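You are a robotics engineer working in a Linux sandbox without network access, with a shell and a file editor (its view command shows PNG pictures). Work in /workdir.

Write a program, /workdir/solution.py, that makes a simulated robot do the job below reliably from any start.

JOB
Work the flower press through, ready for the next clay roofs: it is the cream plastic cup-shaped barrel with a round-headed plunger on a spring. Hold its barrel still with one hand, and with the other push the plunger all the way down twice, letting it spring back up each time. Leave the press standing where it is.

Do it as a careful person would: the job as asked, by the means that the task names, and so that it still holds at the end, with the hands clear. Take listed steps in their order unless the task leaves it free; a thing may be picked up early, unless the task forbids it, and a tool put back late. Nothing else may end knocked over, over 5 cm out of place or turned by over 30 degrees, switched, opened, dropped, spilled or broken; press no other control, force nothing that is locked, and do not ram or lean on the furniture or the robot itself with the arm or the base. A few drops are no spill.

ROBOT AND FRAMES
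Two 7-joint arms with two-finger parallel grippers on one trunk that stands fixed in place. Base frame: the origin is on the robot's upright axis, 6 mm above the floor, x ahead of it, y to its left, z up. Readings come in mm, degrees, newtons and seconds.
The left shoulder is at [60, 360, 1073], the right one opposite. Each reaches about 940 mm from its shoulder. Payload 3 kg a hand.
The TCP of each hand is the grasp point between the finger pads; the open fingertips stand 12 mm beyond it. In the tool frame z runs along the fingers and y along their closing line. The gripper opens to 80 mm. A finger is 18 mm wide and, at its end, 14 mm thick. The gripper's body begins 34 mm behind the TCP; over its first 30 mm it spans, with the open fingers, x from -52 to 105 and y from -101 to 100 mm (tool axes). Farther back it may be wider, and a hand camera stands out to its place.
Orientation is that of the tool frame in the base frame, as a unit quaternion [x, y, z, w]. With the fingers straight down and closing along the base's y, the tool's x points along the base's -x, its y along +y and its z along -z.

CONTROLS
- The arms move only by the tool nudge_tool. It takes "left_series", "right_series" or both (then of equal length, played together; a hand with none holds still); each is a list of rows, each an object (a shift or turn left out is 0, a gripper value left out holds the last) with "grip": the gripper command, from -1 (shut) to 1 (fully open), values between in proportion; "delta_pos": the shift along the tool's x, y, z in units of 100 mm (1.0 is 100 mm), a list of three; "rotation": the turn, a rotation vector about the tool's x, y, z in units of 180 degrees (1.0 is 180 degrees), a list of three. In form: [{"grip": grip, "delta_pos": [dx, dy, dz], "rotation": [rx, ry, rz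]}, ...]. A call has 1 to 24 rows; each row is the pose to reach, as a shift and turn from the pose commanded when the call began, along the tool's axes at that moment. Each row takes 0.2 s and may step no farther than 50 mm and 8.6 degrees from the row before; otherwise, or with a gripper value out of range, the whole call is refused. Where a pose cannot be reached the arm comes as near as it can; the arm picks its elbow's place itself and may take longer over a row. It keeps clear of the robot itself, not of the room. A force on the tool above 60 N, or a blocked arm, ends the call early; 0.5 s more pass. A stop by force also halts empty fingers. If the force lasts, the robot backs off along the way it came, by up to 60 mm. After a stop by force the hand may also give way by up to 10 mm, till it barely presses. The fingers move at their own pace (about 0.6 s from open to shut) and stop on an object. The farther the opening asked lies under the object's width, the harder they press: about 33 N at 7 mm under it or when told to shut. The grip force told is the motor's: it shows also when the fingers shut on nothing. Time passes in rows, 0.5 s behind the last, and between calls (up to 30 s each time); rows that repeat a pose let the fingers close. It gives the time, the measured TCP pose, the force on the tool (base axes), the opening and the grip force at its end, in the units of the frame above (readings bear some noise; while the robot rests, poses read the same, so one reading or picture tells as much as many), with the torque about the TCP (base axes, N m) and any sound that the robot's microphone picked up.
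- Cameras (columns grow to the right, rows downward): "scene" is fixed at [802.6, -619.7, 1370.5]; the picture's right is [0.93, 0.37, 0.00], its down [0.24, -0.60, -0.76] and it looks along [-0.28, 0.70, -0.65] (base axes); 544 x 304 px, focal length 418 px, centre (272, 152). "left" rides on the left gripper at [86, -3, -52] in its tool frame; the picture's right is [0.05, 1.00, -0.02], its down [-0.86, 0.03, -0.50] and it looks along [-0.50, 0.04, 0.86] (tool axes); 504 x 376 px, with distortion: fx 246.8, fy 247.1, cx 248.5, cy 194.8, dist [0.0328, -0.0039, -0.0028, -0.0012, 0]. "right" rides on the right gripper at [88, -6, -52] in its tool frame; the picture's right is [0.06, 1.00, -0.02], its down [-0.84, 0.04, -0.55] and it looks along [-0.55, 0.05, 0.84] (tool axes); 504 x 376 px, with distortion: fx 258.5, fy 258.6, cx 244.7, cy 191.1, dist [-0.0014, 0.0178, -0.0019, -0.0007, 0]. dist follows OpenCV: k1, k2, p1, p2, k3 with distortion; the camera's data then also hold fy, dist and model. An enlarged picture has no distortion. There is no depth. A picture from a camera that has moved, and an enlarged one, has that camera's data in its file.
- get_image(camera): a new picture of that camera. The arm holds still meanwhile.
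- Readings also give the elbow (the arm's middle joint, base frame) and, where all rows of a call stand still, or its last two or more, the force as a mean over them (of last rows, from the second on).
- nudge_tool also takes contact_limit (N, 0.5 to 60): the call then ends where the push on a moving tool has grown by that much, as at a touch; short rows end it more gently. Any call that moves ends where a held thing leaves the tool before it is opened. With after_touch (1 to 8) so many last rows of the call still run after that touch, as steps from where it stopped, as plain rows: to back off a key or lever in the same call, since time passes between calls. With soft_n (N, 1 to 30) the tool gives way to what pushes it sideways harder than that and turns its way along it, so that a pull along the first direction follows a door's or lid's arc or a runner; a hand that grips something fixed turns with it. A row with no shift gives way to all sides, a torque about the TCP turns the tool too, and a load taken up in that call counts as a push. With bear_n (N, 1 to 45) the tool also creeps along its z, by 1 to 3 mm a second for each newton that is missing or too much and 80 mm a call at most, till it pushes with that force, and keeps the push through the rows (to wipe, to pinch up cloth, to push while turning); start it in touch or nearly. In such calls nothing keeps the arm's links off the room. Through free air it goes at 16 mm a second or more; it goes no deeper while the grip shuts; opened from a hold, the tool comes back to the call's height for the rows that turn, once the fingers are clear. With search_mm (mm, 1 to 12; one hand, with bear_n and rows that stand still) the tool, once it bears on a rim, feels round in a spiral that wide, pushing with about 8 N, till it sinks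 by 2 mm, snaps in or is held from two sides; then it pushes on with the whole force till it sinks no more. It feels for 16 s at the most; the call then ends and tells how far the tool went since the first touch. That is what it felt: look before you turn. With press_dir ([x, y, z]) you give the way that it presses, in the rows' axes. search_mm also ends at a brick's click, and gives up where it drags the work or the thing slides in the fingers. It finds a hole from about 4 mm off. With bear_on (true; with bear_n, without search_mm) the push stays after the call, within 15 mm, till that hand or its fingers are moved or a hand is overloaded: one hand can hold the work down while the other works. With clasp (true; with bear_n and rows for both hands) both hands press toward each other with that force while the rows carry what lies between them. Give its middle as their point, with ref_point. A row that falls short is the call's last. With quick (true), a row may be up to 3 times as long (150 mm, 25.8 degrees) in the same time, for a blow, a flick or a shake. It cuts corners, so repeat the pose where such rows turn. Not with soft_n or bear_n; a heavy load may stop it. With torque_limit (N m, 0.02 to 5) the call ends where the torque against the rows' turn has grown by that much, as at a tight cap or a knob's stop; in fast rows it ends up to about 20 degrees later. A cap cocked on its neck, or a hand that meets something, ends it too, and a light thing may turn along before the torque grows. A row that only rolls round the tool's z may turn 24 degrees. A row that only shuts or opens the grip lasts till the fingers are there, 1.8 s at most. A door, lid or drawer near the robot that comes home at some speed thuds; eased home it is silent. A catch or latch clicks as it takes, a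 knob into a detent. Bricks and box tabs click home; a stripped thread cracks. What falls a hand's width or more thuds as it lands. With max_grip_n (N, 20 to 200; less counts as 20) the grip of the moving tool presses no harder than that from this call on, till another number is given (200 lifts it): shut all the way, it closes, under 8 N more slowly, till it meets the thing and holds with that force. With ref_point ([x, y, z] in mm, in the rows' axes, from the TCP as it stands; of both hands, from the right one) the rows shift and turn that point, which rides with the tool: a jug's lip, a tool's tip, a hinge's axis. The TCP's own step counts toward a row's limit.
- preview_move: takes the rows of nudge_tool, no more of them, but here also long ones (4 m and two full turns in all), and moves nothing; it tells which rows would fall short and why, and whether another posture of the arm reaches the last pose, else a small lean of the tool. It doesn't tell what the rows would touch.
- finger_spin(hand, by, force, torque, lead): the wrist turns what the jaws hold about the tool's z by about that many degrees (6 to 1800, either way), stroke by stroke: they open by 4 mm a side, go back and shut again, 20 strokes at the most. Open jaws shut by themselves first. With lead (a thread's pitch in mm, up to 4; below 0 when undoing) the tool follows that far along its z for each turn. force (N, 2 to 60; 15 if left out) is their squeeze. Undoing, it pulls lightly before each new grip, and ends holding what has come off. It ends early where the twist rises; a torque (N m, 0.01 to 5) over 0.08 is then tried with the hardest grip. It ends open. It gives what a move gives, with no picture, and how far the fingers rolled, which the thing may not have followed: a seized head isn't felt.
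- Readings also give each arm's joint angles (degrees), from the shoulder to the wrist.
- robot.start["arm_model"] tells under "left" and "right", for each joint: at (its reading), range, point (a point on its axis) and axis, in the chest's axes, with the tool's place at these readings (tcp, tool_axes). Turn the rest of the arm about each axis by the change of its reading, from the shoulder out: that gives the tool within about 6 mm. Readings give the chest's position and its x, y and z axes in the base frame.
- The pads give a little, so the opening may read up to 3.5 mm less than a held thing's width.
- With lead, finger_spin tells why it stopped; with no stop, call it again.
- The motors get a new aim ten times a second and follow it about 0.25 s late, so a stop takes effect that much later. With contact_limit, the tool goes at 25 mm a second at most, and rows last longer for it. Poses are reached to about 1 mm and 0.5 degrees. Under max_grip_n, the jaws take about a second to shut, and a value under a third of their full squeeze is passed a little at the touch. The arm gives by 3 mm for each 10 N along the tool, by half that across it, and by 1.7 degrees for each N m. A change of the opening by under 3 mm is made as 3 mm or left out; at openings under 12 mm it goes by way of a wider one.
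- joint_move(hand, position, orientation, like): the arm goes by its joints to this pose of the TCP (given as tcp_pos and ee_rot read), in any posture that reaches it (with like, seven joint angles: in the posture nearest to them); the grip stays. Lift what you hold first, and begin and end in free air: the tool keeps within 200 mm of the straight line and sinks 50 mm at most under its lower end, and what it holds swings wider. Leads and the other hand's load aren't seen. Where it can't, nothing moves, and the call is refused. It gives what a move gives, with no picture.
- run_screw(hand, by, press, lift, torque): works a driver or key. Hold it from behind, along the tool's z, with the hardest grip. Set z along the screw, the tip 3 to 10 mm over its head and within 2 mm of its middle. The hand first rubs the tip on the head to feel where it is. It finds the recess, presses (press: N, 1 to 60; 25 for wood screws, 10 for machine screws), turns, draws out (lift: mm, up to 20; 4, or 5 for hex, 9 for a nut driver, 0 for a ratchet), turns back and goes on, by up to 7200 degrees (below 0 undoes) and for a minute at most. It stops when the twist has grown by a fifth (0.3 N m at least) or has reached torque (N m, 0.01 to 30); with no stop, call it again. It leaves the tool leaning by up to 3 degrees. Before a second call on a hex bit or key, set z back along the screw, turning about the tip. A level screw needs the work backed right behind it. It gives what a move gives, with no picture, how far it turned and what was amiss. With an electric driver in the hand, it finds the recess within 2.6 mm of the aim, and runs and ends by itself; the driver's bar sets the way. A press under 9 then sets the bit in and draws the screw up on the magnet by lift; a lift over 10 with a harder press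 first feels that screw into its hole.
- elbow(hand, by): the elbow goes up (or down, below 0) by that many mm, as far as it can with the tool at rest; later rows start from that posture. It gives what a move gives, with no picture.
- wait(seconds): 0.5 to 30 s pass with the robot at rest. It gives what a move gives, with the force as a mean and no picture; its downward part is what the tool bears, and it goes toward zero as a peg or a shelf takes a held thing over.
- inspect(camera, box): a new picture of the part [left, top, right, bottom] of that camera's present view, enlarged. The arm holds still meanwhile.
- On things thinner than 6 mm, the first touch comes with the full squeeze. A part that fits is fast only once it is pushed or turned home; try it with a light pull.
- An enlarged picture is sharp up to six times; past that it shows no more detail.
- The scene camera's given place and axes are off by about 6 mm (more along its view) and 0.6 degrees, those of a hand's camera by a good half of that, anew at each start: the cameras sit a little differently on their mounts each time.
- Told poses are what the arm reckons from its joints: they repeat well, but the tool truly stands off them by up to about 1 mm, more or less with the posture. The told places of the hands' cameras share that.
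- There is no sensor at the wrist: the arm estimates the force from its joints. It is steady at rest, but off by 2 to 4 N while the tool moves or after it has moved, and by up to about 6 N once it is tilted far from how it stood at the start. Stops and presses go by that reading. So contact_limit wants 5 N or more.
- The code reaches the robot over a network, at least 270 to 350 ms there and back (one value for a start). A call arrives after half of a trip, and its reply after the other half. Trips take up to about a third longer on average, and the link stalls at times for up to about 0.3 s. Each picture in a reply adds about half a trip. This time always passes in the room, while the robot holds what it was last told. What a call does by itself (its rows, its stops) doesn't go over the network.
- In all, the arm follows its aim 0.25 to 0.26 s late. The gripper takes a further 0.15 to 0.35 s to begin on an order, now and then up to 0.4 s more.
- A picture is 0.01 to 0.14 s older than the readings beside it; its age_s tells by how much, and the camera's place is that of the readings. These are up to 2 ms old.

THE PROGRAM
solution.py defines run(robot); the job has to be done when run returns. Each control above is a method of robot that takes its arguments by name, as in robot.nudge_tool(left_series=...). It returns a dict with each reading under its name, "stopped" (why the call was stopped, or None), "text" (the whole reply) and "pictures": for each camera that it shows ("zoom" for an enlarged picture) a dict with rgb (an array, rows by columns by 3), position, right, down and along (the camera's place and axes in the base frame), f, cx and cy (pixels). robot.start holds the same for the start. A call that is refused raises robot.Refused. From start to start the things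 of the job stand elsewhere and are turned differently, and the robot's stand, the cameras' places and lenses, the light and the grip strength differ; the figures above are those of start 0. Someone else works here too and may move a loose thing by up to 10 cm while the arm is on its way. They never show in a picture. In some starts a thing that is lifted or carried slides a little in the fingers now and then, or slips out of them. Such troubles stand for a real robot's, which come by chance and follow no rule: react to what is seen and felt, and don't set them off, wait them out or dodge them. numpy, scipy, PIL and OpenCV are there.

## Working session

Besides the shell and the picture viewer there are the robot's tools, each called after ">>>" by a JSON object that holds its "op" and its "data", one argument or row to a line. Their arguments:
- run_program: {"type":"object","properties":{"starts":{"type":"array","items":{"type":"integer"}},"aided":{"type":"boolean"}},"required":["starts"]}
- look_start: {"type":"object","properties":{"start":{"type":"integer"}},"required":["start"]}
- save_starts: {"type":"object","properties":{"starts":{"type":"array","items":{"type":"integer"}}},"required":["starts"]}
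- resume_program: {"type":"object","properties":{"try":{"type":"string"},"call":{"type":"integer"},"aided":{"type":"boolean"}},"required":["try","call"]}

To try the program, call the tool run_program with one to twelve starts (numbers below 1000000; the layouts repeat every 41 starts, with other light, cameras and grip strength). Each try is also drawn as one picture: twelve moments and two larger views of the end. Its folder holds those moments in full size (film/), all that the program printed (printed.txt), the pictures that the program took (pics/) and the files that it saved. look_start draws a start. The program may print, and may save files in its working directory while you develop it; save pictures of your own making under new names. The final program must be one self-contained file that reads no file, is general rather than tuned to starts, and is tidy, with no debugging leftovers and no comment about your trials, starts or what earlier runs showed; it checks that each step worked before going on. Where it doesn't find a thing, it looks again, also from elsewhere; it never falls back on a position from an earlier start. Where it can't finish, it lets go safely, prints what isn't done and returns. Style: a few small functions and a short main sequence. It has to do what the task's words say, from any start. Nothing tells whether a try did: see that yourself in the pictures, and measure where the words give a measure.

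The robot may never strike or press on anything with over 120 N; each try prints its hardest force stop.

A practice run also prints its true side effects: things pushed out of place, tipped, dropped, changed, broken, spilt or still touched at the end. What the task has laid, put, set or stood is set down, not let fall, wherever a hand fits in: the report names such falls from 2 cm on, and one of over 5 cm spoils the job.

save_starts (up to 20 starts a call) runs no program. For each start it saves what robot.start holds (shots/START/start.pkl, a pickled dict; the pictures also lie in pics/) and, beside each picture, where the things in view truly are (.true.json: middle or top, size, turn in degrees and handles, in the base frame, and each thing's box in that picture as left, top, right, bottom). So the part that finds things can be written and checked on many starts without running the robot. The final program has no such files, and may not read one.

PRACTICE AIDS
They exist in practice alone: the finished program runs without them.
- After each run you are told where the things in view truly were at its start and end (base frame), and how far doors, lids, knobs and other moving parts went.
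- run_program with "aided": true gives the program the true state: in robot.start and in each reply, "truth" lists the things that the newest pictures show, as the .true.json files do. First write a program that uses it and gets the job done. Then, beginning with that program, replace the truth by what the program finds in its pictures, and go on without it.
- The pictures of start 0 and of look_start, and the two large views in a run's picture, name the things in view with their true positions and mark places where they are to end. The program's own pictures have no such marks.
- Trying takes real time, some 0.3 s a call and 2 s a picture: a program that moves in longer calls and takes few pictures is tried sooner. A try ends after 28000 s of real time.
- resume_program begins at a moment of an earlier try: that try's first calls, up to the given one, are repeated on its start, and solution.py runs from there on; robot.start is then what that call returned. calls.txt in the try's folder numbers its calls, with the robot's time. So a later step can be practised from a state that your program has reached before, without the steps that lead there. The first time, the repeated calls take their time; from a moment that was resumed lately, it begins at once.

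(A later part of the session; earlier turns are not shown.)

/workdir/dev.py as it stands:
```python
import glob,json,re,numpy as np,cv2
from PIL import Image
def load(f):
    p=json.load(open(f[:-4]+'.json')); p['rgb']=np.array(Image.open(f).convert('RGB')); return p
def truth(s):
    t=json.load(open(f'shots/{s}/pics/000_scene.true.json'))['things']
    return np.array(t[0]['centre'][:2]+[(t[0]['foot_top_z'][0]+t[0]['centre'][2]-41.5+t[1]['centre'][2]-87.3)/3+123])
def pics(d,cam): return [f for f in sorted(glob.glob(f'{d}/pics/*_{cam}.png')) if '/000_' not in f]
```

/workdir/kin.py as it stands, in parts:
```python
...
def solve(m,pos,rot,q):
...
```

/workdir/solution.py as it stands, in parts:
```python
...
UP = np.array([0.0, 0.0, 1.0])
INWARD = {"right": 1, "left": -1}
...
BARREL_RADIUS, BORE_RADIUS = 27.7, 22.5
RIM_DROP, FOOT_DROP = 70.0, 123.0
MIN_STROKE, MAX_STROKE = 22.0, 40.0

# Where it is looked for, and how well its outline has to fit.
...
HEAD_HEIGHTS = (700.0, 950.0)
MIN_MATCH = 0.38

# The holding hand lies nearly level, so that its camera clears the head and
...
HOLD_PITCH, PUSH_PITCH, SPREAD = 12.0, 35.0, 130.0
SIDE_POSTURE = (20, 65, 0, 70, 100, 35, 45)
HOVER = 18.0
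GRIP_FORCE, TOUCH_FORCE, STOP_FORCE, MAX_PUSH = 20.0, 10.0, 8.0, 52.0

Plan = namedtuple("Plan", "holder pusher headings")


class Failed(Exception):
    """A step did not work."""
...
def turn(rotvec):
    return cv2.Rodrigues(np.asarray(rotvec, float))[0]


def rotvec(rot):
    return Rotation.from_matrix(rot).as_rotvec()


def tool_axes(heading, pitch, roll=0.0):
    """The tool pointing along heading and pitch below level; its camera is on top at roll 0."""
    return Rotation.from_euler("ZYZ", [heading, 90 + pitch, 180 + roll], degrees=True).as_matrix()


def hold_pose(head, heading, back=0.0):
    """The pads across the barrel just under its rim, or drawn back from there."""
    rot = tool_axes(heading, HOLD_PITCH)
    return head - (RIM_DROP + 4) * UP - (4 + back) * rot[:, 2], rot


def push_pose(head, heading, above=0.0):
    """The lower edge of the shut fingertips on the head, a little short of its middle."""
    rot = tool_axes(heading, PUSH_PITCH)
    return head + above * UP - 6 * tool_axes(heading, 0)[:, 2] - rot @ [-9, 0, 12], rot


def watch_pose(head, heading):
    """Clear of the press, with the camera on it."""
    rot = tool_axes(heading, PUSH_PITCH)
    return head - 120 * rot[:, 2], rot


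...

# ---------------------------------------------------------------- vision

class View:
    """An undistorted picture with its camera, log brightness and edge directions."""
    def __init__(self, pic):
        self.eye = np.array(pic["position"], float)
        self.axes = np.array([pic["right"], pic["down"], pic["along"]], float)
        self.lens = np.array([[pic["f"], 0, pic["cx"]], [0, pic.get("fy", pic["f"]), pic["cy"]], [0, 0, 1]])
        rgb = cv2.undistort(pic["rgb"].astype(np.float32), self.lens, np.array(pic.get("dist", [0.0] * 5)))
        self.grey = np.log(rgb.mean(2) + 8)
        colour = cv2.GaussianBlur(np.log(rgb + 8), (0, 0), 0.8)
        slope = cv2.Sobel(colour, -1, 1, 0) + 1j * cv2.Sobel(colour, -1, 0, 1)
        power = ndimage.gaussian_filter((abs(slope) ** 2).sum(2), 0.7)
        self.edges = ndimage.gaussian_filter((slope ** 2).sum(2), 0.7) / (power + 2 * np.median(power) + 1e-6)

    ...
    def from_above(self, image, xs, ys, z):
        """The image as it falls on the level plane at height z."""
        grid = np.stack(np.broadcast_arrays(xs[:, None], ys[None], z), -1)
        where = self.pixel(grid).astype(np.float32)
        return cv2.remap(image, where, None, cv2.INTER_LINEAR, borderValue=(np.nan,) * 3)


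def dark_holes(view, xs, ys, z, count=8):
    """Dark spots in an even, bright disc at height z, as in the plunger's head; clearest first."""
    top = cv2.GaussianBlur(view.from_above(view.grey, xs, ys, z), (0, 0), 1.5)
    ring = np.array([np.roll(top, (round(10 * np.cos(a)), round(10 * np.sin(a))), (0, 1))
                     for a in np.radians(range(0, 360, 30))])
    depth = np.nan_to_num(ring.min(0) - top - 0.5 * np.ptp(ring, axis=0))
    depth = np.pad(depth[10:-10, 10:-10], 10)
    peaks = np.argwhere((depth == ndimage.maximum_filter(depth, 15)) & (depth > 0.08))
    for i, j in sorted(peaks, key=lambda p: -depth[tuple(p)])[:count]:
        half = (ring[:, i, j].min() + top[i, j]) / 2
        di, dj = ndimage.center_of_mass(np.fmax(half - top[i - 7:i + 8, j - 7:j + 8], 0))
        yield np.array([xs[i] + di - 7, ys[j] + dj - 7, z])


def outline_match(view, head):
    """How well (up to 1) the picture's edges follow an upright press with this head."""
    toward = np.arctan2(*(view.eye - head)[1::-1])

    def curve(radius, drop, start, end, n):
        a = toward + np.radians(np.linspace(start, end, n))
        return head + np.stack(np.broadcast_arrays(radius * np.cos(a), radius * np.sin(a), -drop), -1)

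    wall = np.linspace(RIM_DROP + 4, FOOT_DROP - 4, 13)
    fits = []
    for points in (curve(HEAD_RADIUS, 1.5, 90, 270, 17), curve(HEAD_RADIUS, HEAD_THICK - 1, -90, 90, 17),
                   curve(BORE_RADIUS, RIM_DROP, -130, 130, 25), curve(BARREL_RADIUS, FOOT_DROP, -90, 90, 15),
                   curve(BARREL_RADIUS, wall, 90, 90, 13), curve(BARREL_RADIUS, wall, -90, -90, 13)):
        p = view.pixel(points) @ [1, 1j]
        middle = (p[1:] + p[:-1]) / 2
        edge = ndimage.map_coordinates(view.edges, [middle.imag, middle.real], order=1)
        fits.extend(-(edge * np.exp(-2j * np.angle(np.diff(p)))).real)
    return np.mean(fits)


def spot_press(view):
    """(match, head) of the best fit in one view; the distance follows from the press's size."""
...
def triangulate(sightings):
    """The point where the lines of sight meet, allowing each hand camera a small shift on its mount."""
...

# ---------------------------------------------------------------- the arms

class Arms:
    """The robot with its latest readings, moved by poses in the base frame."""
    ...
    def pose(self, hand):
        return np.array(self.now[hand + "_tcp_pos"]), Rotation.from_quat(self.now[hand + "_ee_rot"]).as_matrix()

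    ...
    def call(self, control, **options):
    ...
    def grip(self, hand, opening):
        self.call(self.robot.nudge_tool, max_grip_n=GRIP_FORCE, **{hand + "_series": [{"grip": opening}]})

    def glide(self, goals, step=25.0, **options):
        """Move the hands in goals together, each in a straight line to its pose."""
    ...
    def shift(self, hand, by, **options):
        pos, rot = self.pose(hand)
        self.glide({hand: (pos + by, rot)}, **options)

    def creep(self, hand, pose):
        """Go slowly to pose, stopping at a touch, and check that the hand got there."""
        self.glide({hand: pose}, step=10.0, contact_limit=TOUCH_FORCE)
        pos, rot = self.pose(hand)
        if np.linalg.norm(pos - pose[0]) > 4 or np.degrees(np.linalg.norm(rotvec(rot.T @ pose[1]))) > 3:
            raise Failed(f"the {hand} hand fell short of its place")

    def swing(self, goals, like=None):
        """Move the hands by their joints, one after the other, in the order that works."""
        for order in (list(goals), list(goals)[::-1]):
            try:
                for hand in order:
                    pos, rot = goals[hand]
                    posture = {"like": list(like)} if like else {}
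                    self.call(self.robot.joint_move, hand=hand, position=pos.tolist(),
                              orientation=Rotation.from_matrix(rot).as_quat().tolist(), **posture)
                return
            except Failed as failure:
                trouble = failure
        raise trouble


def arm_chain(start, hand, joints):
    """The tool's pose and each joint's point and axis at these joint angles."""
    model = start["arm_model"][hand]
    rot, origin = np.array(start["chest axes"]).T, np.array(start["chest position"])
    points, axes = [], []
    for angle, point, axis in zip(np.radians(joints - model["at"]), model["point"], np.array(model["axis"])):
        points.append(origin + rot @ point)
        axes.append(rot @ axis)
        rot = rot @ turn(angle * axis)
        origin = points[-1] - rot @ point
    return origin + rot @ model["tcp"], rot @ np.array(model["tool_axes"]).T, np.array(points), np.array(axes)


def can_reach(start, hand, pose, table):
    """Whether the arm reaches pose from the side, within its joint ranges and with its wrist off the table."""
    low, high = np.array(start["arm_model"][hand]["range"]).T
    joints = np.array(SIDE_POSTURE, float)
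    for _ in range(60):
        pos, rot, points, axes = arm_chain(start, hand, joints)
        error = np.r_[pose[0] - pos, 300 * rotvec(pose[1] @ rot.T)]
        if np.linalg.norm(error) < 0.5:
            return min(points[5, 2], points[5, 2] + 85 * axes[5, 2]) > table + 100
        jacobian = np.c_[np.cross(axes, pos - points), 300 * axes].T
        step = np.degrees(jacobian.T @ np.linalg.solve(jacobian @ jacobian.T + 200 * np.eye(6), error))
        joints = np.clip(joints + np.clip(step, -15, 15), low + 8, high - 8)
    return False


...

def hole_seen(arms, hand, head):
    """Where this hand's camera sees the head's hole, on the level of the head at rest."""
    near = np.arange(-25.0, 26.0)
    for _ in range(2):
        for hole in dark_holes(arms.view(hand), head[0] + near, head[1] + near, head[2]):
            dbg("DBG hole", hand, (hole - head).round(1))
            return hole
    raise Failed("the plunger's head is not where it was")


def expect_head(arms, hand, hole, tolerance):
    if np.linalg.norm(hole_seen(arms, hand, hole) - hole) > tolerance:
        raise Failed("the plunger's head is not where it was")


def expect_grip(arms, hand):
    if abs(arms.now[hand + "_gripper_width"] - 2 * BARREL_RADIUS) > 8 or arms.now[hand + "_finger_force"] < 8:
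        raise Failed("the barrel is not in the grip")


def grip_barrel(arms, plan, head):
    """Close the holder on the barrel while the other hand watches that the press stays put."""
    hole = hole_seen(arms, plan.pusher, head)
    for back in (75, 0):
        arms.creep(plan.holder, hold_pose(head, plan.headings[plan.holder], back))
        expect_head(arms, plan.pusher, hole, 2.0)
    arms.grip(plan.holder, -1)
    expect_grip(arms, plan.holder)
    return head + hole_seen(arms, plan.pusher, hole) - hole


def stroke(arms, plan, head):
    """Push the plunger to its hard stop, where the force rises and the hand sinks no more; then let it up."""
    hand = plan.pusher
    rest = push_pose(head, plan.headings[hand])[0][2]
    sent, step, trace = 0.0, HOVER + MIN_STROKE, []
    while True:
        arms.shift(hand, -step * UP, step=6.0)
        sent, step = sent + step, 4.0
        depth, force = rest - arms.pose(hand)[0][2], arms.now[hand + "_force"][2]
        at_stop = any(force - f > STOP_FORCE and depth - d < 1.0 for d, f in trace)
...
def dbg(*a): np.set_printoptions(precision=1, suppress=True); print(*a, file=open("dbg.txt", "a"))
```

View /workdir/pics/a.png

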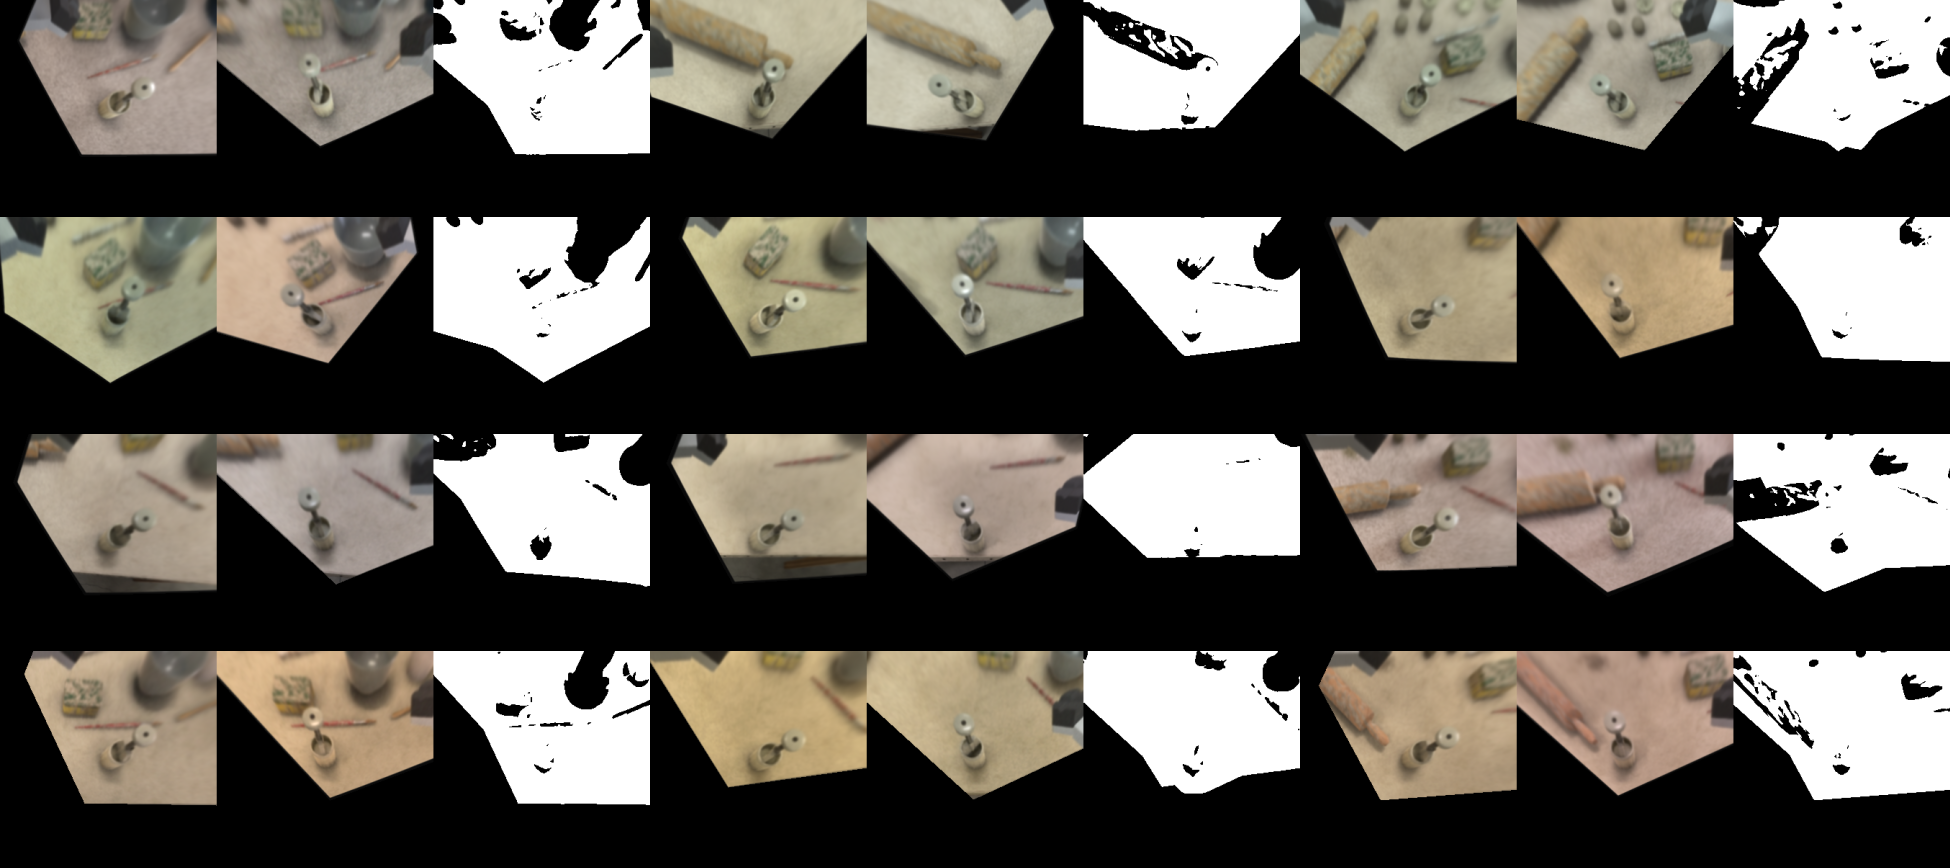

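```bash
cd /workdir; cp solution.py v1.py; python3 - <<'E'
s=open('solution.py').read()
def rep(a,b):
    global s
    assert s.count(a)==1,a
    s=s.replace(a,b)
def between(a,b,new):
    global s
    i=s.index(a); j=s.index(b,i); s=s[:i]+new+s[j:]
rep('''        self.grey = np.log(rgb.mean(2) + 8)
        colour = cv2.GaussianBlur(np.log(rgb + 8), (0, 0), 0.8)
        slope = cv2.Sobel(colour, -1, 1, 0) + 1j * cv2.Sobel(colour, -1, 0, 1)
''','''        self.grey = np.log(rgb.mean(2) + 8)
        self.colour = cv2.GaussianBlur(np.log(rgb + 8), (0, 0), 0.8)
        slope = cv2.Sobel(self.colour, -1, 1, 0) + 1j * cv2.Sobel(self.colour, -1, 0, 1)
''')
between('def dark_holes','def outline_match','''def disc(width):
    return cv2.getStructuringElement(cv2.MORPH_ELLIPSE, (width, width))


def dark_holes(view, xs, ys, z, count=12):
    """Lone dark spots of the size of the hole in the head, if they lay at height z; clearest first."""
    top = cv2.GaussianBlur(np.nan_to_num(view.from_above(view.grey, xs, ys, z)), (0, 0), 1.2)
    dark = cv2.morphologyEx(top, cv2.MORPH_BLACKHAT, disc(17))
    ring = disc(21) - np.pad(disc(17), 2)
    lone = np.pad((dark - 1.5 * cv2.dilate(dark, ring))[10:-10, 10:-10], 10)
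    peaks = np.argwhere((lone == cv2.dilate(lone, disc(15))) & (lone > 0.1))
    for i, j in sorted(peaks, key=lambda p: -lone[tuple(p)])[:count]:
        di, dj = ndimage.center_of_mass(np.maximum(dark[i - 7:i + 8, j - 7:j + 8] - dark[i, j] / 2, 0))
        yield np.array([xs[i] + di - 7, ys[j] + dj - 7, z])


''')
rep('''# ---------------------------------------------------------------- the arms
''','''def find_clutter(views, head):
    """Where no view shows bare table, as offsets from the press: (all such spots, those of bulky things)."""
    near = np.arange(-300.0, 301.0, 2)
    offsets = np.stack(np.meshgrid(near, near, indexing="ij"), -1)
    radius = np.linalg.norm(offsets, axis=2)
    bare = radius < 55
    for view in views:
        top = view.from_above(view.colour, head[0] + near, head[1] + near, head[2] - FOOT_DROP)
        top = cv2.GaussianBlur(top - np.nanmedian(top[radius < 150], axis=0), (0, 0), 1)
        light = top.mean(2)
        plain = (np.ptp(top, axis=2) < 0.12) & (abs(light) < 0.5) & (np.hypot(*np.gradient(light)) < 0.035)
        bare |= ndimage.binary_opening(plain, disc(11))
    parts = ndimage.label(bare)[0]
    around = cv2.findNonZero(np.uint8(parts == parts[radius == 0]))
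    table = cv2.fillConvexPoly(np.zeros(bare.shape, np.uint8), cv2.convexHull(around), 1)
    things = ndimage.binary_erosion(table, disc(15)) & ~bare
    return offsets[things], offsets[ndimage.binary_opening(things, disc(15))]


# ---------------------------------------------------------------- the arms
''')
between('    def swing(','def arm_chain','''    def gather(self, point):
        """Bring both hands by their joints to look down on point, the one that makes room first."""
        goals = {hand: high_pose(point, 60 * side) for hand, side in INWARD.items()}
        for hand in sorted(goals, key=lambda h: INWARD[h] * (goals[h][0] - self.pose(h)[0])[1]):
            pos, rot = goals[hand]
            self.call(self.robot.joint_move, hand=hand, position=pos.tolist(),
                      orientation=Rotation.from_matrix(rot).as_quat().tolist(), like=list(SIDE_POSTURE))


# ---------------------------------------------------------------- planning

''')
between('def watch_pose','# ---------------------------------------------------------------- vision','''def watch_pose(head, heading, roll=0.0):
    """Clear of the press and pointing at its head."""
    rot = tool_axes(heading, PUSH_PITCH, roll)
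    return head - 120 * rot[:, 2], rot


def high_pose(head, heading):
    """High enough over the press for the arm to change its posture."""
    return head + 165 * UP - 160 * tool_axes(heading, 0)[:, 2], tool_axes(heading, 45)


''')
between('def can_reach','def hole_seen','''def strain(start, hand, poses, table):
    """By how much the arm falls short of these poses, nears its joints' ends or hangs its wrist too low."""
    low, high = np.array(start["arm_model"][hand]["range"]).T
    joints, worst = np.array(SIDE_POSTURE, float), 0.0
    for goal, goal_rot in poses:
        for _ in range(40):
            pos, rot, points, axes = arm_chain(start, hand, joints)
            error = np.r_[goal - pos, 300 * rotvec(goal_rot @ rot.T)]
            if np.linalg.norm(error) < 0.3:
                break
            jacobian = np.c_[np.cross(axes, pos - points), 300 * axes].T
            step = jacobian.T @ np.linalg.solve(jacobian @ jacobian.T + 2000 * np.eye(6), error)
            joints += np.clip(np.degrees(step), -15, 15)
        wrist = points[5, 2] + min(85 * axes[5, 2], 0)
        worst = max(worst, 3 * np.linalg.norm(error) - 1, *(low + 20 - joints), *(joints - high + 20),
                    (table + 125 - wrist) / 3)
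    return worst


def in_the_way(clutter, heading):
    """The area (cm2) of anything under the holder's lowest part and of bulky things under the rest of it."""
    area = 0.0
    for spots, half_width, length in zip(clutter, (35, 125), (130, 250)):
        behind, aside = (spots @ -turn(np.radians(heading) * UP)[:2, :2]).T
        area += 0.04 * np.sum((behind > 20) & (behind < length) & (abs(aside) < half_width))
    return area


def make_plan(start, head, clutter, tried):
    """Which hand holds and the heading of each: within reach, clear of things, and unlike what has failed."""
    def cost(plan):
        hold, push, table = plan.headings[plan.holder], plan.headings[plan.pusher], head[2] - FOOT_DROP
        holding = watch_pose(head, hold), hold_pose(head, hold, STAND_OFF), hold_pose(head, hold)
        pushing = watch_pose(head, push), push_pose(head, push, -MAX_STROKE)
        effort = strain(start, plan.holder, holding, table) + strain(start, plan.pusher, pushing, table)
        repeats = sum(abs(old.headings[old.holder] - hold) < 10 for old in tried)
        # In this posture the left wrist's housing hangs down and the right one's stands up.
        return 5 * effort + 10 * in_the_way(clutter, hold) + 15 * repeats + abs(hold) + 30 * (plan.holder == "left")

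    return min((Plan(holder, pusher, {holder: INWARD[holder] * angle, pusher: INWARD[pusher] * (SPREAD - angle)})
                for holder, pusher in (("right", "left"), ("left", "right")) for angle in range(45, 95, 5)), key=cost)


# ---------------------------------------------------------------- the steps

def find_press(arms):
    """Roughly where the head is: as seen from where the hands are, else from other places."""
    for lookout in (None, *LOOKOUTS):
        if lookout:
            arms.gather(np.array(lookout))
        match, head = max((spot_press(arms.view(camera)) for camera in ("scene", *INWARD)), key=lambda fit: fit[0])
        dbg("DBG find", match, head)
        if match >= MIN_MATCH:
            return head
    raise Failed("the press was not found")


def sight(arms):
    """The press as each hand's camera sees it now."""
    sightings = []
    for hand in INWARD:
        view = arms.view(hand)
        match, head = spot_press(view)
        dbg("DBG sight", hand, match, head)
        if match < MIN_MATCH:
            raise Failed(f"the {hand} camera does not see the press standing")
        sightings.append(Sighting(hand, view, head))
    return sightings


def measure_press(arms, plan, head):
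    """The head, from close by; looking twice, a quarter roll apart, cancels the cameras' mounting errors."""
    sightings = []
    for roll in (-90, 0):
        arms.glide({hand: watch_pose(head, heading, INWARD[hand] * roll) for hand, heading in plan.headings.items()})
        sightings += sight(arms)
    return triangulate(sightings)


''')
between('def hole_seen','def dbg','''def hole_seen(arms, hand, head):
    """Where this hand's camera sees the head's hole, on the level of the head at rest."""
    near = np.arange(-25.0, 26.0)
    for _ in range(2):
        for hole in dark_holes(arms.view(hand), head[0] + near, head[1] + near, head[2]):
            dbg("DBG hole", hand, (hole - head).round(1))
            return hole
    raise Failed("the plunger's head is not where it was")


def expect_hole(arms, hand, hole, tolerance):
    if np.linalg.norm(hole_seen(arms, hand, hole) - hole) > tolerance:
        raise Failed("the plunger's head is not where it was")


def expect_grip(arms, hand):
    if abs(arms.now[hand + "_gripper_width"] - 2 * BARREL_RADIUS) > 8 or arms.now[hand + "_finger_force"] < 8:
        raise Failed("the barrel is not in the grip")


def grip_barrel(arms, plan, head):
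    """Close the holder on the barrel while the other hand watches that the press stays put; return the head."""
    hole = hole_seen(arms, plan.pusher, head)
    for back in (STAND_OFF, 42, 0):
        arms.creep(plan.holder, hold_pose(head, plan.headings[plan.holder], back))
        expect_hole(arms, plan.pusher, hole, 2.0)
    arms.grip(plan.holder, -1)
    expect_grip(arms, plan.holder)
    return head + hole_seen(arms, plan.pusher, hole) - hole


def let_go(arms, plan, head):
    """Lift the pusher off, open the holder, draw it straight back and lift it too."""
    arms.glide({plan.pusher: high_pose(head, plan.headings[plan.pusher])})
    arms.grip(plan.holder, 1)
    pos, rot = arms.pose(plan.holder)
    too_near = STAND_OFF - np.linalg.norm(head[:2] - pos[:2])
    if too_near > 0:
        arms.shift(plan.holder, -too_near * rot[:, 2], step=10.0)
    arms.glide({plan.holder: high_pose(head, plan.headings[plan.holder])})


def take_hold(arms):
    """Find the press and grip its barrel, starting over if it moves or something is in the way."""
    tried = []
    for _ in range(4):
        plan = None
        try:
            arms.gather(find_press(arms))
            sightings = sight(arms)
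            head = triangulate(sightings)
            plan = make_plan(arms.robot.start, head, find_clutter([s.view for s in sightings], head), tried)
            dbg("DBG plan", plan)
            head = measure_press(arms, plan, head)
            return plan, grip_barrel(arms, plan, head)
        except Failed as failure:
            print(f"No hold yet: {failure}.")
            if plan:
                tried.append(plan)
                let_go(arms, plan, head)
    raise Failed("the barrel could not be gripped")


def push_down(arms, plan, head):
    """Push the plunger to its hard stop, where the force rises and the hand sinks no more; then let it up."""
    hand, heading = plan.pusher, plan.headings[plan.pusher]
    arms.creep(hand, push_pose(head, heading, HOVER))
    rest = push_pose(head, heading)[0][2]
    sent, step, trace = 0.0, HOVER + MIN_STROKE, []
    for _ in range(25):
        arms.shift(hand, -step * UP, step=6.0)
        expect_grip(arms, plan.holder)
        depth, force = rest - arms.pose(hand)[0][2], arms.now[hand + "_force"][2]
        trace.append((depth, force))
        rise = max(force - f for d, f in trace if depth - d < 1.0)
        sent, step = sent + step, 4.0 if force < MAX_PUSH - 10 else 2.0
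        if rise > STOP_FORCE or force > MAX_PUSH or depth > MAX_STROKE:
            break
    dbg("DBG stroke", np.round(trace, 1).tolist())
    arms.shift(hand, sent * UP, step=10.0)
    if rise < STOP_FORCE / 2 or not MIN_STROKE < depth < MAX_STROKE:
        raise Failed(f"the plunger did not reach its stop ({depth:.0f} mm down at {force:.0f} N)")
    print(f"Plunger pushed to its stop: {depth:.0f} mm down at {force:.0f} N.")


def expect_sprung_back(arms, plan, hole):
    """Check that the head is up again, if need be with the pusher out of the light."""
    try:
        expect_hole(arms, plan.holder, hole, 4.0)
    except Failed:
        arms.shift(plan.pusher, 60 * UP)
        expect_hole(arms, plan.holder, hole, 4.0)


def expect_in_place(arms, head):
    if np.linalg.norm(triangulate(sight(arms)) - head) > 20:
        raise Failed("the press does not stand where it stood")


def run(robot):
    arms, strokes = Arms(robot), 0
    try:
        plan, head = take_hold(arms)
        try:
            hole = hole_seen(arms, plan.holder, head)
            arms.grip(plan.pusher, -1)
            while strokes < STROKES:
                push_down(arms, plan, head)
                expect_sprung_back(arms, plan, hole)
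                strokes += 1
        finally:
            let_go(arms, plan, head)
        expect_in_place(arms, head)
        print("Done: the plunger sprang back after both strokes and the press stands where it stood.")
    except Failed as failure:
        print(f"Not done ({strokes} of {STROKES} strokes made): {failure}.")


''')
rep('MIN_MATCH = 0.38\n','LOOKOUTS = ((720, 0, 900), (680, 220, 900), (680, -220, 900))\nMIN_MATCH = 0.38\n')
rep('HOVER = 18.0\n','STAND_OFF, HOVER = 75.0, 18.0\n')
rep('MIN_STROKE, MAX_STROKE = 22.0, 40.0\n','STROKES, MIN_STROKE, MAX_STROKE = 2, 21.0, 40.0\n')
rep('Plan = namedtuple("Plan", "holder pusher headings")\n','Plan = namedtuple("Plan", "holder pusher headings")\nSighting = namedtuple("Sighting", "hand view head")\n')
open('solution.py','w').write(s)
E
cat > e1.py <<'E'
from dev import *
from solution import *
import pickle,time
np.set_printoptions(precision=1,suppress=True)
for s in range(20):
    d=pickle.load(open(f'shots/{s}/start.pkl','rb')); H=truth(s)
    o=f'{s:2d}'
    for c in ['scene','left','right']:
        t0=time.time()
        m,h=spot_press(View(d['pictures'][c])); o+=f' | {m:.2f} {np.linalg.norm(h-H) if h is not None else -1:4.0f}'
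    t1=time.time()
    p=make_plan(d,H,(np.zeros((0,2)),)*2,[])
    print(o,round(t1-t0,1),p.headings,round(time.time()-t1,1))
near=np.arange(-25.,26)
for d in sorted(glob.glob('runs/00[89]_*')):
    s=int(d.split('start')[1]); H=truth(s); o=[]
    for c in ('left','right'):
        for f in pics(d,c):
            v=View(load(f))
            if np.linalg.norm(v.eye-H)<80: o.append([np.round(h-H,1)[:2].tolist() for h in dark_holes(v,H[0]+near,H[1]+near,H[2])])
    print(s,o)
E
python3 e1.py
```

```text
 0 | 0.56   11 | 0.22  112 | 0.58    7 0.6 {'right': 45, 'left': -85.0} 0.1
 1 | 0.85    8 | 0.53   10 | 0.63    4 0.6 {'right': 70, 'left': -60.0} 0.1
 2 | 0.69   15 | 0.61   10 | 0.23  434 0.8 {'right': 60, 'left': -70.0} 0.1
 3 | 0.75    6 | 0.25  274 | 0.63    1 0.7 {'right': 45, 'left': -85.0} 0.1
 4 | 0.65    7 | 0.69    8 | 0.60    7 0.6 {'right': 50, 'left': -80.0} 0.1
 5 | 0.59    5 | 0.62   12 | 0.56    6 0.8 {'right': 55, 'left': -75.0} 0.1
 6 | 0.53   36 | 0.51   15 | 0.65    7 0.8 {'right': 45, 'left': -85.0} 0.1
 7 | 0.57   10 | 0.54    7 | 0.47   28 0.7 {'right': 65, 'left': -65.0} 0.2
 8 | 0.55   11 | 0.54    7 | 0.56    7 0.6 {'right': 45, 'left': -85.0} 0.1
 9 | 0.58    6 | 0.18  353 | 0.22  314 0.8 {'right': 55, 'left': -75.0} 0.1
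10 | 0.71    9 | 0.65    5 | 0.59    5 0.7 {'right': 45, 'left': -85.0} 0.1
11 | 0.67   11 | 0.66    8 | 0.22  323 0.6 {'right': 50, 'left': -80.0} 0.1
12 | 0.61   11 | 0.60    7 | 0.24  185 0.7 {'right': 50, 'left': -80.0} 0.1
13 | 0.73   12 | 0.61   17 | 0.56   13 0.6 {'right': 50, 'left': -80.0} 0.2
14 | 0.74    9 | 0.29  341 | 0.58    9 0.6 {'right': 50, 'left': -80.0} 0.1
15 | 0.67   20 | 0.29  505 | 0.57   15 0.6 {'left': -60, 'right': 70.0} 0.2
16 | 0.63   30 | 0.22  394 | 0.14  575 0.6 {'right': 65, 'left': -65.0} 0.1
17 | 0.79    9 | 0.48    9 | 0.19  210 0.8 {'right': 50, 'left': -80.0} 0.1
18 | 0.74    7 | 0.49   14 | 0.27  643 0.5 {'right': 55, 'left': -75.0} 0.1
19 | 0.83   12 | 0.26  123 | 0.66    6 0.5 {'right': 55, 'left': -75.0} 0.1
0 [[[3.8, 0.8]], [[3.5, 0.8]], [[3.5, 0.8]]]
1 [[[4.6, -2.5]], [[4.1, -3.0]], [[4.1, -2.9]]]
15 [[[0.9, -2.5]], [[1.1, -3.1]], [[1.3, -3.4]]]
7 [[[1.4, -2.3]], [[1.3, -2.4]], [[1.2, -2.2]]]
10 [[[-3.5, -2.3]], [[-3.4, -2.0]], [[-3.6, -1.9]]]
2 [[[2.4, -5.5]], [[2.2, -5.9]], [[2.2, -5.4]]]
3 [[[-1.1, -2.6]], [[-1.0, -2.7]], [[-1.0, -2.6]]]
4 [[[-0.8, 2.4]], [[-1.0, 2.4]], [[-1.1, 2.4]]]
5 [[[-0.6, 1.6]], [[-0.3, 1.3]], [[-0.3, 1.3]]]
6 [[[-1.8, -2.2], [12.0, -13.5]], [[-2.2, -1.6], [10.9, -14.7]], [[-2.1, -1.9], [10.8, -14.8]]]
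8 [[[-0.1, -2.1]], [[-0.4, -2.0]], [[-0.4, -2.1]]]
9 [[[-1.5, -6.0]], [[-1.3, -6.2]], [[-1.3, -6.2]]]
```

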